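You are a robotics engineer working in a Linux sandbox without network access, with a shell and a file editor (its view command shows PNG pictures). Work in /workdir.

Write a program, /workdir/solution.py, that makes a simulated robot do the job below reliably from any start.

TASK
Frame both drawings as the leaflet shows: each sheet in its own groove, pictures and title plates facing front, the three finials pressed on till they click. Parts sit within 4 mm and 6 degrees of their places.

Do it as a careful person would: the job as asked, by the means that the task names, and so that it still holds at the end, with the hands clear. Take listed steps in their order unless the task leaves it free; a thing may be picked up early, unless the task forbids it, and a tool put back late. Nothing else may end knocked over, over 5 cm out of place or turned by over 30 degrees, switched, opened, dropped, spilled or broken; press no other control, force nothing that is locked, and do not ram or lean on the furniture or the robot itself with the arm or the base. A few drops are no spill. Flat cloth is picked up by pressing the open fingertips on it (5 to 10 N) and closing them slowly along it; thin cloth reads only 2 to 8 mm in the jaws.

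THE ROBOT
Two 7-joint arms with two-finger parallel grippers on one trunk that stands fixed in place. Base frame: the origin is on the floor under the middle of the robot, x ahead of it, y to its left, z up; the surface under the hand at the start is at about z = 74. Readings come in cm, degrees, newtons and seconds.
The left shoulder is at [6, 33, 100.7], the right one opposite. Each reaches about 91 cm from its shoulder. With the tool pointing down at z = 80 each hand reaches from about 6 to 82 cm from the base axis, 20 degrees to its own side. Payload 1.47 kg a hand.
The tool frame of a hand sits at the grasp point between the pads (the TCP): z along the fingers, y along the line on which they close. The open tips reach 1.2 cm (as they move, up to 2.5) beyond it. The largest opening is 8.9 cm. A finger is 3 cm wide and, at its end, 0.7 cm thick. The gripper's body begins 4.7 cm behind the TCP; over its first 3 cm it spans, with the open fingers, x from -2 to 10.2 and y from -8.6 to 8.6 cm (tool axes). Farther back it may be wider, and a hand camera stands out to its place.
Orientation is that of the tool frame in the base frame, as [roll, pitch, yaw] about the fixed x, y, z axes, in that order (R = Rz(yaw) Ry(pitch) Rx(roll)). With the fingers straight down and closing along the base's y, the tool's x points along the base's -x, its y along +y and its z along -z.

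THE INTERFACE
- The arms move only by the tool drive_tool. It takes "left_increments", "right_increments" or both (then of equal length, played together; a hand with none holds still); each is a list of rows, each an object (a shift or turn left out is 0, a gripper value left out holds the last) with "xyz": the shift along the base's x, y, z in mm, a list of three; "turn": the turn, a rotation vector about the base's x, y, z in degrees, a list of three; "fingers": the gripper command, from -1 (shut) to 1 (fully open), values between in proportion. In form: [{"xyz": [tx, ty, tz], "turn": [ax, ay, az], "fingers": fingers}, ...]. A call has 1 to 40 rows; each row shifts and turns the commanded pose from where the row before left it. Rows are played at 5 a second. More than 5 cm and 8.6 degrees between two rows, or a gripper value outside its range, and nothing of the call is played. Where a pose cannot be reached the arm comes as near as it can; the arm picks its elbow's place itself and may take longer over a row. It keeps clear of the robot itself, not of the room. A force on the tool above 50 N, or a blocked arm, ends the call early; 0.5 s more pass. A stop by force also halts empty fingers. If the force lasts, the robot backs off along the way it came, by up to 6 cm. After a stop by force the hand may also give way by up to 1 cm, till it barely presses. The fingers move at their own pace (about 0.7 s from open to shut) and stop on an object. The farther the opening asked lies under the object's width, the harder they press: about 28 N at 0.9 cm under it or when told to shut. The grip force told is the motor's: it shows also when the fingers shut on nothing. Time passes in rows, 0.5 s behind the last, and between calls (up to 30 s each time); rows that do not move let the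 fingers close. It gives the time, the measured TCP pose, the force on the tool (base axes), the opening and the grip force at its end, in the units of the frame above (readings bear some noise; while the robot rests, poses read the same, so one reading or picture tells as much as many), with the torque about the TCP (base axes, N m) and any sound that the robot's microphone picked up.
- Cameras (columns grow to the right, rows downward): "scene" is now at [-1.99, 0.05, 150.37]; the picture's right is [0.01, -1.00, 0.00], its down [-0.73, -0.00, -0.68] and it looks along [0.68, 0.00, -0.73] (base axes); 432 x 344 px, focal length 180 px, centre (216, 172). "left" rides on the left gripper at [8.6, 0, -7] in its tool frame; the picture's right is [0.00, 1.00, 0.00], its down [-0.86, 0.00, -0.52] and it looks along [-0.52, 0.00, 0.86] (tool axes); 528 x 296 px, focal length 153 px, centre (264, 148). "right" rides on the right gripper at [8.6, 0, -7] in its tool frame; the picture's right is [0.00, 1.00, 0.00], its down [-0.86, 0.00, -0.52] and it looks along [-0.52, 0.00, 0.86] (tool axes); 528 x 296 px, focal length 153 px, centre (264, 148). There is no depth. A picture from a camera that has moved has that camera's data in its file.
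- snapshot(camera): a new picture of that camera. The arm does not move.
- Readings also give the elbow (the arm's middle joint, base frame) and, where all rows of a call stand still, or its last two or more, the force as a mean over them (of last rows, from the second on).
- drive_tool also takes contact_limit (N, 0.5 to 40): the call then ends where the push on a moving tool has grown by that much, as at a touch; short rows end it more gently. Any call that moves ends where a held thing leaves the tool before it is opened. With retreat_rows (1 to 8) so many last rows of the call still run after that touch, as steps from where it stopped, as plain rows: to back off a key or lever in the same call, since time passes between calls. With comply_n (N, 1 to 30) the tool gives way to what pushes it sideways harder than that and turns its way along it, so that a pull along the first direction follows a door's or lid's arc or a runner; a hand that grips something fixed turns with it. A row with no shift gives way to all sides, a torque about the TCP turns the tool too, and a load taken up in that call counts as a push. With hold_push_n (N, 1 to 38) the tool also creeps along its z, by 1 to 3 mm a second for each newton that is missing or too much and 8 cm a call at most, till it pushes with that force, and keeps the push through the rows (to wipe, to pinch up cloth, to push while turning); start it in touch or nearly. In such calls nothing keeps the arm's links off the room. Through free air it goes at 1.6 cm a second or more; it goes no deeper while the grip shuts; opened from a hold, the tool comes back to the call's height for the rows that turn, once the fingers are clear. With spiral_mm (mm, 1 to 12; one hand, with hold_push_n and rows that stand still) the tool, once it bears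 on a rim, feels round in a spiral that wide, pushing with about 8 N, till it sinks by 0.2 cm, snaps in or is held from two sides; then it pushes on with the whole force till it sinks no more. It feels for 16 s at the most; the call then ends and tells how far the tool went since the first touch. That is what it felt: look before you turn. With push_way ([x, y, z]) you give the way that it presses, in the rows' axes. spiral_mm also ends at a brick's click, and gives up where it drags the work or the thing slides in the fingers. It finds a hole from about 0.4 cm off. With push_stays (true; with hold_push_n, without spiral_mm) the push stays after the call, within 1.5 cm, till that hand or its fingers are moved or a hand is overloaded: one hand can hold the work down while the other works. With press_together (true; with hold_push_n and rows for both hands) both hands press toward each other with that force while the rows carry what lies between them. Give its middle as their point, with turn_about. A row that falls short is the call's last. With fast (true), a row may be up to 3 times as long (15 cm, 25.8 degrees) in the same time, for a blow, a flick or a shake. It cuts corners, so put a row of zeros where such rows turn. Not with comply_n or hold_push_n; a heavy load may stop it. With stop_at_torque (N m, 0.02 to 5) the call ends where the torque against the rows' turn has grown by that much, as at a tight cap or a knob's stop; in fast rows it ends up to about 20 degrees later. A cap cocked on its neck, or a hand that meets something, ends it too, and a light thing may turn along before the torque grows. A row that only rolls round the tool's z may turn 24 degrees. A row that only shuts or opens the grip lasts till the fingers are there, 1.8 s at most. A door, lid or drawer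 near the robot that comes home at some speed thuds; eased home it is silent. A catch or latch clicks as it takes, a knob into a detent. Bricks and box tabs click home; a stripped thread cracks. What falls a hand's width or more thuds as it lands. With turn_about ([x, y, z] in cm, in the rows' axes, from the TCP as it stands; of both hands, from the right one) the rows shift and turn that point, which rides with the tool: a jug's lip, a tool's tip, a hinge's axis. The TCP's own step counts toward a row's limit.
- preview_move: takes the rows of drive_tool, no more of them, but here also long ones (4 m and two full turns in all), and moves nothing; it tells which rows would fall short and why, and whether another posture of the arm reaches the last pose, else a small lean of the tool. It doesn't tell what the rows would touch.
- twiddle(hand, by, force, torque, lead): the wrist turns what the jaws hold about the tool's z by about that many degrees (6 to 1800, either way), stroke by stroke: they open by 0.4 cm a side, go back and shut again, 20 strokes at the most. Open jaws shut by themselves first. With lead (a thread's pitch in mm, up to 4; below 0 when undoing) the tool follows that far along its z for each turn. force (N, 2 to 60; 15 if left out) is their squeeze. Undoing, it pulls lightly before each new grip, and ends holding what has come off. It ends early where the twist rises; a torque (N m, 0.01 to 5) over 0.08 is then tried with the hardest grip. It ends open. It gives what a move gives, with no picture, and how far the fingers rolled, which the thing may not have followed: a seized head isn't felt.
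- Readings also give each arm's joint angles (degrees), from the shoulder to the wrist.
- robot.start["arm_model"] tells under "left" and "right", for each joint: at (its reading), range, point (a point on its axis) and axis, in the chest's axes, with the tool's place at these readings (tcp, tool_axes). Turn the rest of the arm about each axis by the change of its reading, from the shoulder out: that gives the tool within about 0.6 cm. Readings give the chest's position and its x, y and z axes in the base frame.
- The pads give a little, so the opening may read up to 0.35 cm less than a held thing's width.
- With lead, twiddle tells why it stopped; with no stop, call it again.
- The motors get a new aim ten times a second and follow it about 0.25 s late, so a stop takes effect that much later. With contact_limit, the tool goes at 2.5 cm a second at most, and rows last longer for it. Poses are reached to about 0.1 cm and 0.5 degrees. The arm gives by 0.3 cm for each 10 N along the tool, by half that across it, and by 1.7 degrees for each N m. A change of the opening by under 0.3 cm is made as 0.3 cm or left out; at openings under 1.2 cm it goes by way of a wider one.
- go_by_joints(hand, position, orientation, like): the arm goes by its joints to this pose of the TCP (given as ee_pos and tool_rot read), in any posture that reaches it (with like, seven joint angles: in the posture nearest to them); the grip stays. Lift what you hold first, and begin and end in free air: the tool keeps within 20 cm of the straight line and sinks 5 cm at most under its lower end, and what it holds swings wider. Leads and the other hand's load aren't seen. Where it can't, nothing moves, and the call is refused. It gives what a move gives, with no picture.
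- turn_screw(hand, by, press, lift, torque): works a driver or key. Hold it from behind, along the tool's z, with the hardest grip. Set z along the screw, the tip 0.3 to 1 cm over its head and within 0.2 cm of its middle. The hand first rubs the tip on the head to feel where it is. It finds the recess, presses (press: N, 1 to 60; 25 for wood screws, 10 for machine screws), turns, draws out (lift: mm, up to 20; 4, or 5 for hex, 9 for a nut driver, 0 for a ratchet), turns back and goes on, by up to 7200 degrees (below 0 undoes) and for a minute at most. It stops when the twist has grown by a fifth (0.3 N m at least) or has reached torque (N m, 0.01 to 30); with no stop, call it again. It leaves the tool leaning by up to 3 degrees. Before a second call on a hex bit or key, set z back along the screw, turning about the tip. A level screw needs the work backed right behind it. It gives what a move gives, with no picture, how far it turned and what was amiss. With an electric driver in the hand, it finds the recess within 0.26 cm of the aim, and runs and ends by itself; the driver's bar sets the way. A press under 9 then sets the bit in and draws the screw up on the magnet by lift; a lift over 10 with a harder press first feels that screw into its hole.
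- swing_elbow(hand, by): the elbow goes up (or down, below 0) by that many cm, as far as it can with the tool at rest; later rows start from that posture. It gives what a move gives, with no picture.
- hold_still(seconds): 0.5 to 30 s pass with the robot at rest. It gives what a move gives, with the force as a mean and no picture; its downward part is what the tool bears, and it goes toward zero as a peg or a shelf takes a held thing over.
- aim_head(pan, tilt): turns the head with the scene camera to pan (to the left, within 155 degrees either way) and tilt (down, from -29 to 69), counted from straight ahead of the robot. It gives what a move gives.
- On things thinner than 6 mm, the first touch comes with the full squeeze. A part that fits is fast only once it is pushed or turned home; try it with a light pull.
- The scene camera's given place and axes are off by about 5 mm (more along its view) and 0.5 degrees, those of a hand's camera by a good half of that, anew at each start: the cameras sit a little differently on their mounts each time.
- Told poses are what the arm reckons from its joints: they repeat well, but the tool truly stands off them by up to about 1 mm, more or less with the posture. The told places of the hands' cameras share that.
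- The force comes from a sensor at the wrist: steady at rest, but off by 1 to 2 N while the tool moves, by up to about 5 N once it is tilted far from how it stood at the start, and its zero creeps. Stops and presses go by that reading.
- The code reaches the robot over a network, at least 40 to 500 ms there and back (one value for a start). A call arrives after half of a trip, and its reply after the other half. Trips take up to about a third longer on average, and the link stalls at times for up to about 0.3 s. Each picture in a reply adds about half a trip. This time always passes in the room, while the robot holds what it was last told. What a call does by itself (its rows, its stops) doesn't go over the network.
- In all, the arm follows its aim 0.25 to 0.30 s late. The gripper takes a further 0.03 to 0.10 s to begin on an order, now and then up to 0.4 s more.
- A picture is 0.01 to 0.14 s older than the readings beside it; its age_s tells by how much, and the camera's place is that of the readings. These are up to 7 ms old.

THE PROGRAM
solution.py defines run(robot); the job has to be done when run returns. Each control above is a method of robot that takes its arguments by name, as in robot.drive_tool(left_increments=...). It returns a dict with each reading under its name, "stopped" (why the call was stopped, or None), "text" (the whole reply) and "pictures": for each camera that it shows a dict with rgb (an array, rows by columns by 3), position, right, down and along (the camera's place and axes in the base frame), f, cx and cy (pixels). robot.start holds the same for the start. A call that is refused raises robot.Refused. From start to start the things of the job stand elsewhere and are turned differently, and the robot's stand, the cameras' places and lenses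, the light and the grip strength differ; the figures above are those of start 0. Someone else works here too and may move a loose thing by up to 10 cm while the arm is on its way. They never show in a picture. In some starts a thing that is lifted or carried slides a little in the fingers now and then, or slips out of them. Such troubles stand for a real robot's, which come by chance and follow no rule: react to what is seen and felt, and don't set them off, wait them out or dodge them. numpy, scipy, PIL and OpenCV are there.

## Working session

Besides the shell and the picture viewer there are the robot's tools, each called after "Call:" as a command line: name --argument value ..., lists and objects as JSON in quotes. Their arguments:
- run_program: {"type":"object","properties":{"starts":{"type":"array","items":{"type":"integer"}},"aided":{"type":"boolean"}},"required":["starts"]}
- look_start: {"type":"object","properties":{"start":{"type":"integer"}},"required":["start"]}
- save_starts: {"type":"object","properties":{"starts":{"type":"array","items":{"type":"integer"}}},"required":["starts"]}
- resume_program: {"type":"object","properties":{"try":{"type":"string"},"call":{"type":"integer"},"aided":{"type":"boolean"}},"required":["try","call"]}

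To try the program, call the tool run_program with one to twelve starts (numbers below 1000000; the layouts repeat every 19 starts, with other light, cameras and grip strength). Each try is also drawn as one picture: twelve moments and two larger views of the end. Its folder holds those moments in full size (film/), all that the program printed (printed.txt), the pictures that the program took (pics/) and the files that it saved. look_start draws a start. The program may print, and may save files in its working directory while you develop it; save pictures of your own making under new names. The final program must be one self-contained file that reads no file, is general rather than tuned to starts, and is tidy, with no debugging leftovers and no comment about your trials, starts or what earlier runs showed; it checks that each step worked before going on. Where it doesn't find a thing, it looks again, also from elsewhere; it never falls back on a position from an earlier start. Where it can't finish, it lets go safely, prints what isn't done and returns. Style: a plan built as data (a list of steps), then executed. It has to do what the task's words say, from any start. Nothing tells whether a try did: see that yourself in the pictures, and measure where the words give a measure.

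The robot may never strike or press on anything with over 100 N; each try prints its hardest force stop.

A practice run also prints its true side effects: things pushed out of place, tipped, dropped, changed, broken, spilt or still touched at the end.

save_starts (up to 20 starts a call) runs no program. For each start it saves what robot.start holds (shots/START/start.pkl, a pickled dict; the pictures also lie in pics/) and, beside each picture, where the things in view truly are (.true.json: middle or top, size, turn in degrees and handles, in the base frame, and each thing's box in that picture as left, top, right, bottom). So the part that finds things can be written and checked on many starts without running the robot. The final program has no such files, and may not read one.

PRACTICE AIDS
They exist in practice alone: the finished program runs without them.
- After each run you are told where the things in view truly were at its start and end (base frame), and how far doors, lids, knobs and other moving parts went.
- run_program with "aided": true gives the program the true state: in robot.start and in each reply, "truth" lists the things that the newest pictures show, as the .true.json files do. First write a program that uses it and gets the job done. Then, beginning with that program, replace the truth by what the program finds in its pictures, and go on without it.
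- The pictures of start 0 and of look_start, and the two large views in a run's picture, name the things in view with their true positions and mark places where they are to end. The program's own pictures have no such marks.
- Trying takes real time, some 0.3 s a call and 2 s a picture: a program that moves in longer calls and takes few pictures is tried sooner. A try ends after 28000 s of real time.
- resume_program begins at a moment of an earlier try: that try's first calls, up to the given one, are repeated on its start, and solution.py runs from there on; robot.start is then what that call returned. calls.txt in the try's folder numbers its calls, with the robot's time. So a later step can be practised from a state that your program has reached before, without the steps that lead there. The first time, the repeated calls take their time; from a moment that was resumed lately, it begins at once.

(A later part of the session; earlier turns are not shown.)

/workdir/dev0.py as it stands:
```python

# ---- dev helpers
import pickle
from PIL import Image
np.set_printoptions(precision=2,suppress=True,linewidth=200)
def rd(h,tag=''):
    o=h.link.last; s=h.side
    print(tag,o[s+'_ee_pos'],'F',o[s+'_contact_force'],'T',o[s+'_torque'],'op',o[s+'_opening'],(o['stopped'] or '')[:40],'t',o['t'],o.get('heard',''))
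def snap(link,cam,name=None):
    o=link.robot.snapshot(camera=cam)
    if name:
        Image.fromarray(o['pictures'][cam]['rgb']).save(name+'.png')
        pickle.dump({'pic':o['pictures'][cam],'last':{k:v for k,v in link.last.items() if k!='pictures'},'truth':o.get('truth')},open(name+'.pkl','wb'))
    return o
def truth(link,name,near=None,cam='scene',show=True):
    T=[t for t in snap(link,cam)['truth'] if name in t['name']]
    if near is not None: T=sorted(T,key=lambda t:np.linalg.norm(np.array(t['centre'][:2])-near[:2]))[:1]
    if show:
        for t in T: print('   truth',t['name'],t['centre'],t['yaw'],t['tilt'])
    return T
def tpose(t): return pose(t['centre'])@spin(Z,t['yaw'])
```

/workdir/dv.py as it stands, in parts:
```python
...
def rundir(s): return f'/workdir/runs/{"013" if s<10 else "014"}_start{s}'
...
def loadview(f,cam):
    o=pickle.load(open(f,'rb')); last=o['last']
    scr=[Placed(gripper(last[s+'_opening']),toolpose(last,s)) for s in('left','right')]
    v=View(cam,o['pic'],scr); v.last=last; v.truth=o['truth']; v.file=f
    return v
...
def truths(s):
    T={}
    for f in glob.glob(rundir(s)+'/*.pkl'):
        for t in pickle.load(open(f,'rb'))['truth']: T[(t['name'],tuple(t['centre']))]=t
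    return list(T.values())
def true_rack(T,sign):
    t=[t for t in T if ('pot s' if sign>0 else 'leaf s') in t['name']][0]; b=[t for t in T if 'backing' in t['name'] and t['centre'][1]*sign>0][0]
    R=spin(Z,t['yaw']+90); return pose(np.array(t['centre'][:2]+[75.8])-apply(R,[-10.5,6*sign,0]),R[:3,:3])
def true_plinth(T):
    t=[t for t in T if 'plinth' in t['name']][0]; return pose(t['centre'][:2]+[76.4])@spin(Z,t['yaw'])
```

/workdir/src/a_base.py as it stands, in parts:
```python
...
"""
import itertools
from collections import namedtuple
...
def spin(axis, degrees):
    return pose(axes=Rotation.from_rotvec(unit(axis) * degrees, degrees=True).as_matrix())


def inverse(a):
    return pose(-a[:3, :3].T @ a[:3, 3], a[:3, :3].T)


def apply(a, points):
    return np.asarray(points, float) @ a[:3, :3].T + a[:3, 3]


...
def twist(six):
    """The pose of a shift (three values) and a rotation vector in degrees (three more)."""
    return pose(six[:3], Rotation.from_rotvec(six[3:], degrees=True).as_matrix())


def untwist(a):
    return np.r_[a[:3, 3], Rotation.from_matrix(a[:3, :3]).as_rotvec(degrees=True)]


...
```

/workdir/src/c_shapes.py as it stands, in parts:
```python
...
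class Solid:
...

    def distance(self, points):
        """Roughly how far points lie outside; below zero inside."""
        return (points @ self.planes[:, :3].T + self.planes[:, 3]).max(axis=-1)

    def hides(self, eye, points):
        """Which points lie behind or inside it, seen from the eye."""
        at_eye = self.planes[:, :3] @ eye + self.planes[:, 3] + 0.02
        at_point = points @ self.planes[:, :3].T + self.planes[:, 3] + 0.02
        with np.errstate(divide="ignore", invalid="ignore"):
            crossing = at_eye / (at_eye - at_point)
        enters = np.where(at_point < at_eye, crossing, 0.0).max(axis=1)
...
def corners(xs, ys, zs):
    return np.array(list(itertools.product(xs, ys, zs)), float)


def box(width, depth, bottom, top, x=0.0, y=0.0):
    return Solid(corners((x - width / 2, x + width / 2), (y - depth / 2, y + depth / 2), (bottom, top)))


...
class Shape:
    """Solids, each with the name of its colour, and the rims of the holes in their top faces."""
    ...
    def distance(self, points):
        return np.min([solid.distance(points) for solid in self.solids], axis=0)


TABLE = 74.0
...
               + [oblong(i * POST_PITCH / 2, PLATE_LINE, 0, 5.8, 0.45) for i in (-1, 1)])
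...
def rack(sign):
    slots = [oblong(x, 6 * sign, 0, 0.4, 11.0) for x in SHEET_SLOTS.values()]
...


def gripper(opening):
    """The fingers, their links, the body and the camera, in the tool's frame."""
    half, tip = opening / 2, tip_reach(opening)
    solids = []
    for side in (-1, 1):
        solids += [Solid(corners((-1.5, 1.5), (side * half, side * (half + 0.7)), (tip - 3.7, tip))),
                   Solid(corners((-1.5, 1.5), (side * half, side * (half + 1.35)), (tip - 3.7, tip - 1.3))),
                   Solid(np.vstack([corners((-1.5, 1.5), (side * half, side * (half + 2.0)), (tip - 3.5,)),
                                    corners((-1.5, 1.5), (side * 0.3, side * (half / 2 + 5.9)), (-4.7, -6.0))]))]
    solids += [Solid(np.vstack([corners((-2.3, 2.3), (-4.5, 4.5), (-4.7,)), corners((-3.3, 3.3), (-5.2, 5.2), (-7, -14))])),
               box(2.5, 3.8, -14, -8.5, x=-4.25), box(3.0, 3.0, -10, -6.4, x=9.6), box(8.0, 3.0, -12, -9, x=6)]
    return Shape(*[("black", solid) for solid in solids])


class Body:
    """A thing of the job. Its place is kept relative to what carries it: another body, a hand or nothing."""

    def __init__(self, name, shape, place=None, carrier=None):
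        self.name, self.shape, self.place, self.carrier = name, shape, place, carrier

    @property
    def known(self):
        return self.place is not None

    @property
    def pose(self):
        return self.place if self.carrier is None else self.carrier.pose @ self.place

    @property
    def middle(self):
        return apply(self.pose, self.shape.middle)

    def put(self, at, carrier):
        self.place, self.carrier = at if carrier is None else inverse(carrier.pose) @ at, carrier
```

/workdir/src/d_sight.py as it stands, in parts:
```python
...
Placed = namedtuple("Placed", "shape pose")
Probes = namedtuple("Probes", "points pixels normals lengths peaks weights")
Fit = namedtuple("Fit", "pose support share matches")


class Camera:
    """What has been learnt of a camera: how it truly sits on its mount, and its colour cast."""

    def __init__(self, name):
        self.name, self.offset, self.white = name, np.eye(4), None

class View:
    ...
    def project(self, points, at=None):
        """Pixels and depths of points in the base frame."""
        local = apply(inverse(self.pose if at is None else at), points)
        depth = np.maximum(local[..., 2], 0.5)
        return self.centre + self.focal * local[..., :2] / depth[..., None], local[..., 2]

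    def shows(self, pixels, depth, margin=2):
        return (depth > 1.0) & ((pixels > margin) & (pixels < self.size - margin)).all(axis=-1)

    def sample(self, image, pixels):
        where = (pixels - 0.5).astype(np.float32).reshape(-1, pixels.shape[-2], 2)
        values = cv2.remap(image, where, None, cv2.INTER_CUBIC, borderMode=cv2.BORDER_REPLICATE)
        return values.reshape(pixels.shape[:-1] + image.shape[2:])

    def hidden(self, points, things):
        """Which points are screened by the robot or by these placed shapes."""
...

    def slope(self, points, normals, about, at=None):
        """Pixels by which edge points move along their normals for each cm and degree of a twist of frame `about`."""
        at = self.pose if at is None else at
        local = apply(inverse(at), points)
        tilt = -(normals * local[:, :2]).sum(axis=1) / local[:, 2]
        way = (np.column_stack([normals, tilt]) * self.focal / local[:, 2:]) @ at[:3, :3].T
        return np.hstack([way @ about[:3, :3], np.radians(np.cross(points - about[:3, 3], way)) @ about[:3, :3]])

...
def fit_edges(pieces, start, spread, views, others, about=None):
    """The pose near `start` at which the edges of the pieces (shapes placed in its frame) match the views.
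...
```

```bash
cd /workdir; python - <<'E'
s=open('src/d_sight.py').read()
s=s.replace('''    def slope(self, points''','''    def balance(self):
        """Learns the camera's colour cast from the grey of the table."""
        points = corners(np.arange(26, 80, 2), np.arange(-44, 45, 2), [TABLE])
        pixels, depth = self.project(points)
        colours = self.sample(self.rgb, pixels[self.shows(pixels, depth) & ~self.hidden(points, [])]) + 1
        self.camera.white = np.median(colours / colours.mean(axis=1, keepdims=True), axis=0)

    @functools.cached_property
    def tints(self):
        """For each pixel its lightness, warmth (red against blue) and greenness, on a logarithmic scale."""
        red, green, blue = cv2.split(np.log(cv2.GaussianBlur(self.rgb, (0, 0), 0.6) / self.camera.white + 8).astype(np.float32))
        return (red + green + blue) / 3, red - blue, green - (red + blue) / 2

    def likeness(self, colour):
        """For each pixel, from 0 to 1, how well it has the colour."""
        result = 1.0
        for tint, (low, high), soft in zip(self.tints[1:], COLOURS[colour], (0.06, 0.015)):
            result = result * np.clip(np.minimum(tint - low, high - tint) / soft + 0.5, 0, 1)
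        return result

    def cover(self, things, colours=None):
        """A mask of the pixels that the solids of these colours take up."""
        mask = np.zeros(self.rgb.shape[:2], np.uint8)
        for shape, at in things:
            for colour, solid in zip(shape.colours, shape.solids):
                pixels, depth = self.project(apply(at, solid.corners))
                if (colours is None or colour in colours) and depth.max() > 1 and depth.min() > -3:
                    cv2.fillConvexPoly(mask, cv2.convexHull((pixels - 0.5).round().astype(np.int32)), 1)
        return cv2.dilate(mask, np.ones((3, 3))) > 0

    def slope(self, points''')
s=s.replace('''Fit = namedtuple("Fit", "pose support share matches")
''','''Fit = namedtuple("Fit", "pose support share matches")

# The ranges of warmth and of greenness of each material, against the grey of the table.
COLOURS = {"walnut": ((0.15, 1.0), (-0.25, -0.022)), "board": ((0.28, 0.85), (-0.04, 0.025)),
           "beech": ((0.22, 0.6), (0.0, 0.09)), "gold": ((0.45, 2.5), (0.1, 0.7)), "green": ((-0.4, 0.3), (0.06, 0.4)),
           "cream": ((0.08, 0.36), (0.0, 0.06)), "blue": ((-0.2, 0.2), (-0.03, 0.035)),
           "silver": ((-0.15, 0.3), (-0.03, 0.045)), "glass": ((-0.15, 0.0), (0.012, 0.06))}
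''')
open('src/d_sight.py','w').write(s)
s=open('src/a_base.py').read()
s=s.replace('import itertools','import functools\nimport itertools')
open('src/a_base.py','w').write(s)
s=open('src/c_shapes.py').read()
s=s.replace('''    def distance(self, points):
        return np.min([solid.distance(points) for solid in self.solids], axis=0)
''','''    def distance(self, points):
        return np.min([solid.distance(points) for solid in self.solids], axis=0)

    @functools.cached_property
    def filling(self):
        """Points spread through the solids that have the shape's main colour."""
        points = np.random.default_rng(0).uniform(self.low, self.high, (600, 3))
        main = [solid.distance(points) for colour, solid in zip(self.colours, self.solids) if colour == self.colours[0]]
        return points[np.min(main, axis=0) < 0][:80]
''')
s=s.replace('def gripper(opening):','@functools.cache\ndef gripper(opening):')
s=s.replace('''class Body:''','''SHUT_FINGERS = Shape(("black", box(3.0, 1.2, -1.7, 2.05)), ("black", box(3.0, 2.3, -1.7, 0.27)))


class Body:''')
open('src/c_shapes.py','w').write(s)
E
cat > src/e_hunt.py <<'E'


# ---------------------------------------------------------------------------- searching by colour

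class Evidence:
    """What some views say for (up to 1) and against (down to -1) a thing of one colour being at a point."""

    def __init__(self, views, colour, others):
        self.views, self.maps = views, []
        for view in views:
            like = view.likeness(colour)
            screened = view.cover([thing for thing in others if thing.shape.colours[0] not in ("beech", "glass")])
            verdict = np.where(screened, like, 2 * like - 1)
            verdict[view.cover(others, (colour,)) | view.cover(view.screens)] = 0
            self.maps.append(verdict.astype(np.float32))

    def at(self, points):
        total = np.zeros(points.shape[:-1])
        for view, verdict in zip(self.views, self.maps):
            pixels, depth = view.project(points)
            columns, rows = np.moveaxis(np.clip(pixels, 0, view.size - 1).astype(int), -1, 0)
            total += np.where(view.shows(pixels, depth, 0), verdict[rows, columns], 0)
        return total / len(self.views)

    def of(self, shape, poses):
        """The mean verdict on a shape at each of many poses."""
        return self.at(np.einsum("nij,pj->npi", poses[:, :3, :3], shape.filling) + poses[:, None, :3, 3]).mean(axis=1)

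    def improve(self, shape, start, spread):
        """A pose near `start` with a better verdict; `spread` is along and about the base's axes."""
        random, best = np.random.default_rng(0), start
        for scale in (1.0, 0.8, 0.6, 0.4, 0.3):
            steps = random.normal(size=(80, 6)) * spread * scale
            steps[0] = 0
            about = pose(apply(best, shape.middle))
            tries = np.array([about @ twist(step) @ inverse(about) @ best for step in steps])
            best = about @ twist(steps[np.argsort(-self.of(shape, tries))[:6]].mean(axis=0)) @ inverse(about) @ best
        return best

    def sweep(self, shape, rests, spots, count, turn=12):
        """The best few poses of a shape that rests in one of these ways on one of these spots."""
        poses = []
        for rest in rests:
            lowest = apply(rest, shape.corners - shape.middle)[:, 2].min()
            middles = spots - lowest * Z
            verdicts = self.at(middles[:, None] + shape.radius / 6 * np.vstack([np.eye(3)[:2], -np.eye(3)[:2]])).mean(axis=1)
            middles = middles[np.argsort(-verdicts + 1e-3 * np.random.default_rng(0).random(len(spots)))[:600]]
            for yaw in range(0, 360, turn):
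                some = np.repeat([spin(Z, yaw) @ rest @ pose(-shape.middle)], len(middles), axis=0)
                some[:, :3, 3] += middles
                poses.append(some)
        poses = np.concatenate(poses)
        poses = poses[np.argsort(-self.of(shape, poses))[:3000]]
        found = []
        while len(poses) and len(found) < count:
            found.append(poses[0])
            far = np.linalg.norm(poses[:, :3, 3] - poses[0, :3, 3], axis=1) > shape.radius / 2
            poses = poses[far | (np.einsum("nij,ij->n", poses[:, :3, :3], poses[0, :3, :3]) < 2.4)]
        return found
E
cat > t/s1.py <<'E'
from dv import *
I=np.eye(4); ims=[]
for s in range(19):
    T=truths(s); cam=Camera('scene'); v=loadview(f'{rundir(s)}/scene.pkl',cam); v.balance(); t0=time.time()
    out=[]; known=[]
    ev=Evidence([v],'beech',[])
    ev.maps[0]=np.maximum(ev.maps[0],np.where(v.tints[1]>.15,.4,-1)).astype(np.float32)
    for sign in(1,-1):
        sh=rack(sign); c=ev.sweep(sh,[I],corners(np.arange(35,85.),sign*np.arange(10,55.),[74]),8)
        c=[p for p in c if p[0,0]>.7][0]; c=ev.improve(sh,c,np.array([1,1,0,0,0,4]))
        R=true_rack(T,sign); out+=[untwist(inverse(R)@c)[[0,1,5]]]
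        f=fit_edges([(sh,I)],c,[1,1,.1,.1,.1,3],[v],[]); out+=[untwist(inverse(R)@f.pose)[[0,1,5]]]; known.append(Placed(sh,f.pose))
    ev=Evidence([v],'walnut',[]); c=ev.sweep(PLINTH,[I],corners(np.arange(30,85.),np.arange(-45,45.),[74]),2)
    P=true_plinth(T); c=ev.improve(PLINTH,c[0],np.array([1,1,0,0,0,4]))
    fs=[fit_edges([(PLINTH,I)],c@spin(Z,a),[.7,.7,.1,.1,.1,2],[v],known) for a in(0,180)]; f=max(fs,key=lambda f:f.support)
    print(s,*[o.round(1) for o in out],untwist(inverse(P)@f.pose)[[0,1,5]].round(1),np.array([f.share for f in fs]),f'{time.time()-t0:.1f}')
E
./py t/s1.py
```

```text
0 [ 1.4 -3.7 32.1] [ 1.9 -3.9 30.8] [-0.7 -0.2  2.7] [-1.1 -1.8 -0. ] [ 0.8 -0.5 -0.6] [0.82 0.67] 1.1
1 [ 0.1 -0.4  3.8] [ 0.3 -0.3  0.4] [ 0.3  0.5 -0.3] [ 0.4 -0.2  0. ] [ 0.4  0.2 -0. ] [0.86 0.67] 1.1
2 [ 0.5 -4.2 37.4] [ 2.3 -5.8 33.8] [-0.9  0.4 -0.6] [-0.5 -0.3  0.3] [0.9 0.3 0.5] [0.72 0.93] 1.1
3 [ 1.7 -5.3 11.4] [ 1.5 -5.1  3. ] [1.8 0.5 8.1] [ 1.4 -1.1  0.3] [-1.4 -0.6  0. ] [0.81 0.64] 1.0
4 [1.3 0.5 8.4] [0.5 0.3 1.3] [ 0.1 -0.1 -0.4] [ 0.2 -1.5  0.3] [0.1 0.4 0. ] [0.68 0.86] 1.2
5 [ 1.3 -4.  37.2] [ 1.6 -5.7 40.1] [-0.9  1.   0.2] [-1.2  0.3  0.6] [1.  0.3 0.3] [0.71 0.87] 1.1
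6 [ 2.8 -3.7 36. ] [ 4.2 -6.1 36.1] [0.2 0.9 0.8] [-0.  -1.  -0.6] [-0.2 -0.1  0.2] [0.85 0.69] 1.2
7 [ 1.7 -4.1 35.9] [ 3.6 -4.9 37.8] [ 0.1 -0.1  0.3] [ 0.2 -1.1  0.4] [ 0.  -0.   0.4] [0.81 0.66] 1.1
8 [ 1.1 -0.9  0.6] [ 0.8 -0.7  0.5] [ 1.8  2.7 19.8] [ 4.   2.5 21.4] [ 1.1 -0.8 -0.4] [0.87 0.69] 1.2
9 [-0.1 -1.3 13.4] [-1.4  0.8 11.8] [-1.1  0.3 -1.5] [-0.7 -0.3 -0.2] [ 0.6  0.4 -0.3] [0.68 0.83] 1.1
10 [ 3.2 -3.8 37.6] [ 3.9 -4.5 36.3] [ 0.4  0.8 -0.8] [-0.3 -1.  -0.5] [ 0.3  0.  -0.2] [0.69 0.8 ] 1.0
11 [-0.5 -2.2 -8.5] [ 0.3 -1.1 -0.1] [ 0.2 -0.7 -0.5] [ 0.3 -2.2 -0. ] [ 0.2  1.  -0.6] [0.84 0.68] 1.0
12 [ 0.6 -4.9 34.7] [ 1.5 -4.5 31.4] [-1.1 -0.   0.6] [-1.3 -0.7 -0.4] [-1.  -0.8 -0.5] [0.86 0.64] 1.1
13 [ 3.  -4.  37.4] [ 4.8 -6.  33.1] [ 0.1  0.7 -0.5] [ 0.  -0.1 -0.8] [ 0.4  0.2 -0.1] [0.71 0.9 ] 1.0
14 [ 0.8 -2.9 36.8] [ 2.3 -2.1 32.6] [-1.8  1.3 -3.2] [-1.   1.4 -0.1] [-0.9  1.1  0.5] [0.83 0.67] 1.1
15 [ 1.6 -1.9 20.9] [ 2.1 -2.1 21.7] [ 0.2  0.7 -2.1] [ 0.5 -0.  -0.4] [0.6 0.4 0.1] [0.7  0.89] 1.1
16 [-1.2  0.2  2.8] [-0.9  0.5  1.3] [-0.4  0.4 -0.3] [-0.2  1.  -0. ] [-0.  -0.9  0.9] [0.78 0.67] 1.2
17 [ 1.1 -4.1 37.6] [ 2.2 -3.5 36.5] [-1.   1.6 -1.4] [-1.6  0.5 -0.6] [-0.7  1.4  0.2] [0.62 0.8 ] 1.1
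18 [ 1.1 -0.3  7.2] [0.8 0.9 0.8] [1.2 0.5 0.1] [ 0.9 -0.9  0.2] [-0.1  1.1  0.4] [0.84 0.7 ] 1.1
```

```bash
cd /workdir && ls && wc -l src/*.py dv.py dev0.py && cat src/a_base.py src/b_arm.py
```

```text
dev0.py
dv.py
geo.py
kin.py
lib0.py
mk.sh
mont.py
pics
py
runs
shots
solution.py
src
start0
t
tmp
tools.py
  104 src/a_base.py
  154 src/b_arm.py
  154 src/c_shapes.py
  236 src/d_sight.py
   59 src/e_hunt.py
   40 dv.py
   21 dev0.py
  768 total
"""Builds the standing double picture frame of the leaflet.

Lengths are in cm and angles in degrees; poses are 4 x 4 matrices in the base frame.
"""
import functools
import itertools
from collections import namedtuple

import cv2
import numpy as np
from scipy.spatial import ConvexHull
from scipy.spatial.transform import Rotation

# ---------------------------------------------------------------------------- poses

X, Y, Z = np.eye(3)


class Trouble(Exception):
    """Something did not go as planned; the step at hand may be tried again."""


def unit(v):
    v = np.asarray(v, float)
    return v / np.linalg.norm(v)


def pose(place=(0, 0, 0), axes=None):
    result = np.eye(4)
    result[:3, 3] = place
    if axes is not None:
        result[:3, :3] = axes
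    return result


def shift(x=0.0, y=0.0, z=0.0):
    return pose((x, y, z))


def spin(axis, degrees):
    return pose(axes=Rotation.from_rotvec(unit(axis) * degrees, degrees=True).as_matrix())


def inverse(a):
    return pose(-a[:3, :3].T @ a[:3, 3], a[:3, :3].T)


def apply(a, points):
    return np.asarray(points, float) @ a[:3, :3].T + a[:3, 3]


def moved(a, by):
    return pose(a[:3, 3] + by, a[:3, :3])


def at_height(a, z):
    return moved(a, Z * (z - a[2, 3]))


def twist(six):
    """The pose of a shift (three values) and a rotation vector in degrees (three more)."""
    return pose(six[:3], Rotation.from_rotvec(six[3:], degrees=True).as_matrix())


def untwist(a):
    return np.r_[a[:3, 3], Rotation.from_matrix(a[:3, :3]).as_rotvec(degrees=True)]


def between(a, b):
    """The shift and the turn, in base axes, that lead from pose a to pose b."""
    return b[:3, 3] - a[:3, 3], Rotation.from_matrix(b[:3, :3] @ a[:3, :3].T).as_rotvec(degrees=True)


def apart(a, b):
    return tuple(float(np.linalg.norm(part)) for part in between(a, b))


def blend(a, b, share):
    way, turn = between(a, b)
    return pose(a[:3, 3] + share * way, Rotation.from_rotvec(share * turn, degrees=True).as_matrix() @ a[:3, :3])


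def wrap(degrees):
    return (degrees + 180.0) % 360.0 - 180.0


def bearing(v):
    return float(np.degrees(np.arctan2(v[1], v[0])))


def heading(degrees):
    return np.array([np.cos(np.radians(degrees)), np.sin(np.radians(degrees)), 0.0])


def frame(place, z, x):
    """The pose at a place with this z axis and its x axis as near to x as can be."""
    z = unit(z)
    x = unit(x - z * np.dot(x, z))
    return pose(place, np.column_stack([x, np.cross(z, x), z]))


def pointing_down(place, camera_side, lean=0.0):
    """A tool pose with the camera toward a bearing and the fingers leaning that way too."""
    return frame(place, -Z, heading(camera_side)) @ spin(Y, lean)


# ---------------------------------------------------------------------------- arms

FULL_OPENING = 8.9
ROW_SHIFT, ROW_TURN, MOST_ROWS = 4.0, 8.0, 40


def tip_reach(opening):
    """How far the fingertips stand beyond the TCP."""
    return float(np.interp(opening, [0, 1, 2, 3, 4, 6, 7.5, 8.9], [2.45, 2.52, 2.54, 2.5, 2.42, 2.13, 1.76, 1.24]))


class Chain:
    """The joints of one arm, to tell beforehand what it reaches."""

    def __init__(self, start, side):
        model = start["arm_model"][side]
        chest = pose(start["chest position"], np.array(start["chest axes"]).T)
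        self.rest = np.array(model["at"])
        self.low, self.high = np.array(model["range"]).T
        self.points = apply(chest, model["point"])
        self.axes = np.array([unit(chest[:3, :3] @ axis) for axis in model["axis"]])
        axes = Rotation.from_matrix(np.array(model["tool_axes"]).T).as_matrix()
        self.tool = chest @ pose(model["tcp"], axes)

    def forward(self, joints):
        """The tool's pose, and a point and the direction of each joint's axis."""
        turns = Rotation.from_rotvec(self.axes * (joints - self.rest)[:, None], degrees=True).as_matrix()
        link, points, axes = np.eye(4), [], []
        for point, axis, turn in zip(self.points, self.axes, turns):
            points.append(apply(link, point))
            axes.append(link[:3, :3] @ axis)
            link = link @ pose(point - turn @ point, turn)
        return link @ self.tool, np.array(points), np.array(axes)

    def solve(self, goal, joints):
        """Joint angles near the given ones that reach the goal well inside their ranges, or None."""
        joints = np.array(joints, float)
        for _ in range(40):
            tool, points, axes = self.forward(joints)
            way, turn = between(tool, goal)
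            if np.linalg.norm(way) < 0.05 and np.linalg.norm(turn) < 0.2:
                return joints
            slope = np.vstack([np.radians(np.cross(axes, tool[:3, 3] - points)).T, 0.3 * axes.T])
            step = slope.T @ np.linalg.solve(slope @ slope.T + 2e-4 * np.eye(6), np.r_[way, 0.3 * turn])
            joints += step * min(1.0, 25.0 / np.abs(step).max())
            joints = np.clip(joints, np.maximum(self.low + 5, [-180, -180, -180, 35, -180, -180, -180]), self.high - 5)
        return None


class Hand:
    """One arm with its gripper. It keeps count of the pose that it was last told."""

    def __init__(self, link, side):
        self.link, self.side = link, side
        self.sign = 1 if side == "left" else -1
        self.chain = Chain(link.robot.start, side)
        self.aim = self.pose

    def reading(self, name):
        return np.array(self.link.last[f"{self.side}_{name}"], float)

    @property
    def pose(self):
        return pose(self.reading("ee_pos"), Rotation.from_euler("xyz", self.reading("tool_rot"), degrees=True).as_matrix())

    @property
    def opening(self):
        return float(self.reading("opening"))

    @property
    def force(self):
        return self.reading("contact_force")

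    def drive(self, rows, **options):
        reply = self.link.call("drive_tool", **{f"{self.side}_increments": rows}, **options)
        if reply["stopped"] and "left the tool" in reply["stopped"]:
            self.aim = self.pose
            raise Slipped(f"the {self.side} hand lost what it held")
        return reply["stopped"]

    def move(self, *goals, pace=ROW_SHIFT, opening=None, rest=0, **options):
        """Goes through the goals on straight lines; tells whether something stopped it."""
        path = [self.aim]
        for goal in goals:
            start = path[-1]
            way, turn = apart(start, goal)
            count = max(1, int(np.ceil(way / pace - 1e-6)), int(np.ceil(turn / ROW_TURN)))
            path += [blend(start, goal, (i + 1) / count) for i in range(count)]
        path += [path[-1]] * rest
        for first in range(0, len(path) - 1, MOST_ROWS):
            part = path[first:first + MOST_ROWS + 1]
            rows = [{"xyz": (10 * way).tolist(), "turn": turn.tolist()} for way, turn in map(between, part, part[1:])]
            if opening is not None:
                rows[0]["fingers"] = 2 * opening / FULL_OPENING - 1
            if self.drive(rows, **options):
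                fine = [blend(a, b, share) for a, b in zip(part, part[1:]) for share in np.linspace(0, 1, 21)]
                self.aim = min(fine, key=lambda p: np.dot(apart(p, self.pose), (1.0, 0.05)))
                return True
            self.aim = part[-1]
        return False

    def fingers(self, opening):
        self.drive([{"fingers": 2 * opening / FULL_OPENING - 1}])

    def posture(self, goal):
        """Joint angles for a pose with the elbow up, or None where the arm does not reach it."""
        way = goal[:3, 3] - 24.7 * goal[:3, 2] - self.chain.points[0]
        swing = -self.sign * bearing(way)
        found = []
        for roll in (0.0, -80.0, 80.0):
            seed = np.array([swing, 10.0, 0.0, 100.0, roll, 70.0, 0.0])
            tool = self.chain.forward(seed)[0]
            seed[6] = np.clip(-self.sign * bearing((inverse(tool) @ goal)[:3, 0]), -165, 165)
            joints = self.chain.solve(goal, seed)
            if joints is not None:
                found.append(joints)
                if abs(joints[2]) < 25 and abs(joints[6]) < 150:
                    break
        return min(found, key=lambda q: abs(q[2]) + 0.3 * abs(q[4]) + 0.3 * abs(q[6]), default=None)

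    def swing(self, goal, joints=None):
        """Goes to a pose by the joints, which sets the arm's posture anew."""
        joints = self.posture(goal) if joints is None else joints
        if joints is None:
            raise Trouble(f"the {self.side} hand does not reach {np.round(goal[:3, 3])}")
        self.link.call("go_by_joints", hand=self.side, position=goal[:3, 3].tolist(), like=joints.tolist(),
                       orientation=Rotation.from_matrix(goal[:3, :3]).as_euler("xyz", degrees=True).tolist())
        self.aim = goal


class Slipped(Trouble):
    """The thing in the hand is gone."""


class Link:
    """The robot with its last readings and the sounds heard since they were last asked for."""

    def __init__(self, robot):
        self.robot, self.last, self.sounds = robot, robot.start, []

    def call(self, name, **arguments):
        try:
            self.last = getattr(self.robot, name)(**arguments)
        except self.robot.Refused as refusal:
            raise Trouble(f"{name} was refused: {refusal}") from refusal
        if self.last.get("heard"):
            self.sounds.append(str(self.last["heard"]))
        return self.last

    def heard(self, sound):
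        sounds, self.sounds = self.sounds, []
        return any(sound in one for one in sounds)
```

```bash
cd /workdir && cat src/c_shapes.py
```

```text
# ---------------------------------------------------------------------------- shapes

class Solid:
    """A convex lump. Each edge is a row of its two ends and the normals of its two faces."""

    def __init__(self, corners):
        self.corners = np.array(corners, float)
        hull = ConvexHull(self.corners)
        normals = hull.equations[:, :3]
        self.planes = np.unique(hull.equations.round(5), axis=0)
        self.volume = hull.volume
        self.edges = np.array([[*self.corners[np.delete(hull.simplices[face], k)], normals[face], normals[other]]
                               for face, others in enumerate(hull.neighbors) for k, other in enumerate(others)
                               if face < other and normals[face] @ normals[other] < 0.9999])

    def distance(self, points):
        """Roughly how far points lie outside; below zero inside."""
        return (points @ self.planes[:, :3].T + self.planes[:, 3]).max(axis=-1)

    def hides(self, eye, points):
        """Which points lie behind or inside it, seen from the eye."""
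        at_eye = self.planes[:, :3] @ eye + self.planes[:, 3] + 0.02
        at_point = points @ self.planes[:, :3].T + self.planes[:, 3] + 0.02
        with np.errstate(divide="ignore", invalid="ignore"):
            crossing = at_eye / (at_eye - at_point)
        enters = np.where(at_point < at_eye, crossing, 0.0).max(axis=1)
        leaves = np.where(at_point > at_eye, crossing, 1.0).min(axis=1)
        return (enters < leaves) & ~((at_eye > 0) & (at_point > 0)).any(axis=1)


def corners(xs, ys, zs):
    return np.array(list(itertools.product(xs, ys, zs)), float)


def box(width, depth, bottom, top, x=0.0, y=0.0):
    return Solid(corners((x - width / 2, x + width / 2), (y - depth / 2, y + depth / 2), (bottom, top)))


def circle(x, y, z, radius, count=12):
    return np.array([(x, y, z) + radius * heading(360 * i / count) for i in range(count)])


def oblong(x, y, z, width, depth):
    return np.array([(x + i * width / 2, y + j * depth / 2, z) for i, j in ((-1, -1), (1, -1), (1, 1), (-1, 1))])


def turned(*rings):
    """A round solid about z, from rings given as (height, radius)."""
    return Solid(np.vstack([circle(0, 0, z, radius, 16) for z, radius in rings]))


class Shape:
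    """Solids, each with the name of its colour, and the rims of the holes in their top faces."""

    def __init__(self, *pieces, holes=()):
        self.colours, self.solids = zip(*pieces)
        rims = [[a, b, Z, Z] for hole in holes for a, b in zip(hole, np.roll(hole, 1, axis=0))]
        self.edges = np.vstack([solid.edges for solid in self.solids] + [np.reshape(rims, (-1, 4, 3))])
        self.corners = np.vstack([solid.corners for solid in self.solids])
        self.low, self.high = self.corners.min(axis=0), self.corners.max(axis=0)
        self.middle = (self.low + self.high) / 2
        self.radius = np.linalg.norm(self.high - self.low) / 2

    def distance(self, points):
        return np.min([solid.distance(points) for solid in self.solids], axis=0)

    def filling(self):
        """Points spread through the solids that have the shape's main colour."""
        points = np.random.default_rng(0).uniform(self.low, self.high, (600, 3))
        main = [solid.distance(points) for colour, solid in zip(self.colours, self.solids) if colour == self.colours[0]]
        return points[np.min(main, axis=0) < 0][:80]


TABLE = 74.0
POST_PITCH, POST_LINE, POST_HEIGHT, PIN_HEIGHT = 12.2, 1.4, 13.6, 2.1
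SHEET_WIDTH, SHEET_HEIGHT, SHEET_THICKNESS, GROOVE_PITCH = 10.8, 13.5, 0.3, 0.62
PLATE_LINE, RAIL_THICKNESS = -3.1, 1.2

# Each shape has its origin where it bears on what carries it; its front is its -y side.
PLINTH = Shape(("walnut", box(29.0, 9.2, -2.25, 0)),
               holes=[oblong(i * POST_PITCH, POST_LINE, 0, 1.3, 1.9) for i in (-1, 0, 1)]
               + [oblong(i * POST_PITCH / 2, PLATE_LINE, 0, 5.8, 0.45) for i in (-1, 1)])
POST = Shape(("walnut", box(2.2, 3.0, 0, POST_HEIGHT)), ("walnut", box(1.2, 1.8, -1.5, 0)),
             ("beech", turned((POST_HEIGHT, 0.4), (POST_HEIGHT + PIN_HEIGHT, 0.4))))
RAIL = Shape(("walnut", box(27.2, 3.2, 0, RAIL_THICKNESS)),
             holes=[circle(i * POST_PITCH, 0, RAIL_THICKNESS, 0.5) for i in (-1, 0, 1)])
FINIAL = Shape(("gold", turned((0, 0.85), (1.15, 0.85))),
               ("gold", turned((1.2, 0.55), (1.55, 0.85), (2.05, 0.98), (2.55, 0.85), (3.0, 0.45))))


def sheet(colour):
    return Shape((colour, box(SHEET_WIDTH, SHEET_THICKNESS, 0, SHEET_HEIGHT)))


def window_mount(border=1.6):
    inner = SHEET_WIDTH - 2 * border
    sides = [box(border, SHEET_THICKNESS, 0, SHEET_HEIGHT, x=i * (SHEET_WIDTH - border) / 2) for i in (-1, 1)]
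    bars = [box(inner, SHEET_THICKNESS, z, z + border) for z in (0, SHEET_HEIGHT - border)]
    return Shape(*[("green", solid) for solid in sides + bars])


def title_plate(colour):
    return Shape((colour, box(5.6, 0.3, -1.0, 1.8)))


SHEET_SLOTS = {"drawing": -10.5, "mount": -6.0, "pane": -1.5, "backing": 3.0}


def rack(sign):
    slots = [oblong(x, 6 * sign, 0, 0.4, 11.0) for x in SHEET_SLOTS.values()]
    return Shape(("beech", box(27.9, 25.0, -1.8, 0)), holes=slots)


@functools.cache
def gripper(opening):
    """The fingers, their links, the body and the camera, in the tool's frame."""
    half, tip = opening / 2, tip_reach(opening)
    solids = []
    for side in (-1, 1):
        solids += [Solid(corners((-1.5, 1.5), (side * half, side * (half + 0.7)), (tip - 3.7, tip))),
                   Solid(corners((-1.5, 1.5), (side * half, side * (half + 1.35)), (tip - 3.7, tip - 1.3))),
                   Solid(np.vstack([corners((-1.5, 1.5), (side * half, side * (half + 2.0)), (tip - 3.5,)),
                                    corners((-1.5, 1.5), (side * 0.3, side * (half / 2 + 5.9)), (-4.7, -6.0))]))]
    solids += [Solid(np.vstack([corners((-2.3, 2.3), (-4.5, 4.5), (-4.7,)), corners((-3.3, 3.3), (-5.2, 5.2), (-7, -14))])),
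               box(2.5, 3.8, -14, -8.5, x=-4.25), box(3.0, 3.0, -10, -6.4, x=9.6), box(8.0, 3.0, -12, -9, x=6)]
    return Shape(*[("black", solid) for solid in solids])


SHUT_FINGERS = Shape(("black", box(3.0, 1.2, -1.7, 2.05)), ("black", box(3.0, 2.3, -1.7, 0.27)))


class Body:
    """A thing of the job. Its place is kept relative to what carries it: another body, a hand or nothing."""

    def __init__(self, name, shape, place=None, carrier=None):
        self.name, self.shape, self.place, self.carrier = name, shape, place, carrier

    @property
    def known(self):
        return self.place is not None

    @property
    def pose(self):
        return self.place if self.carrier is None else self.carrier.pose @ self.place

    @property
    def middle(self):
        return apply(self.pose, self.shape.middle)

    def put(self, at, carrier):
        self.place, self.carrier = at if carrier is None else inverse(carrier.pose) @ at, carrier
```

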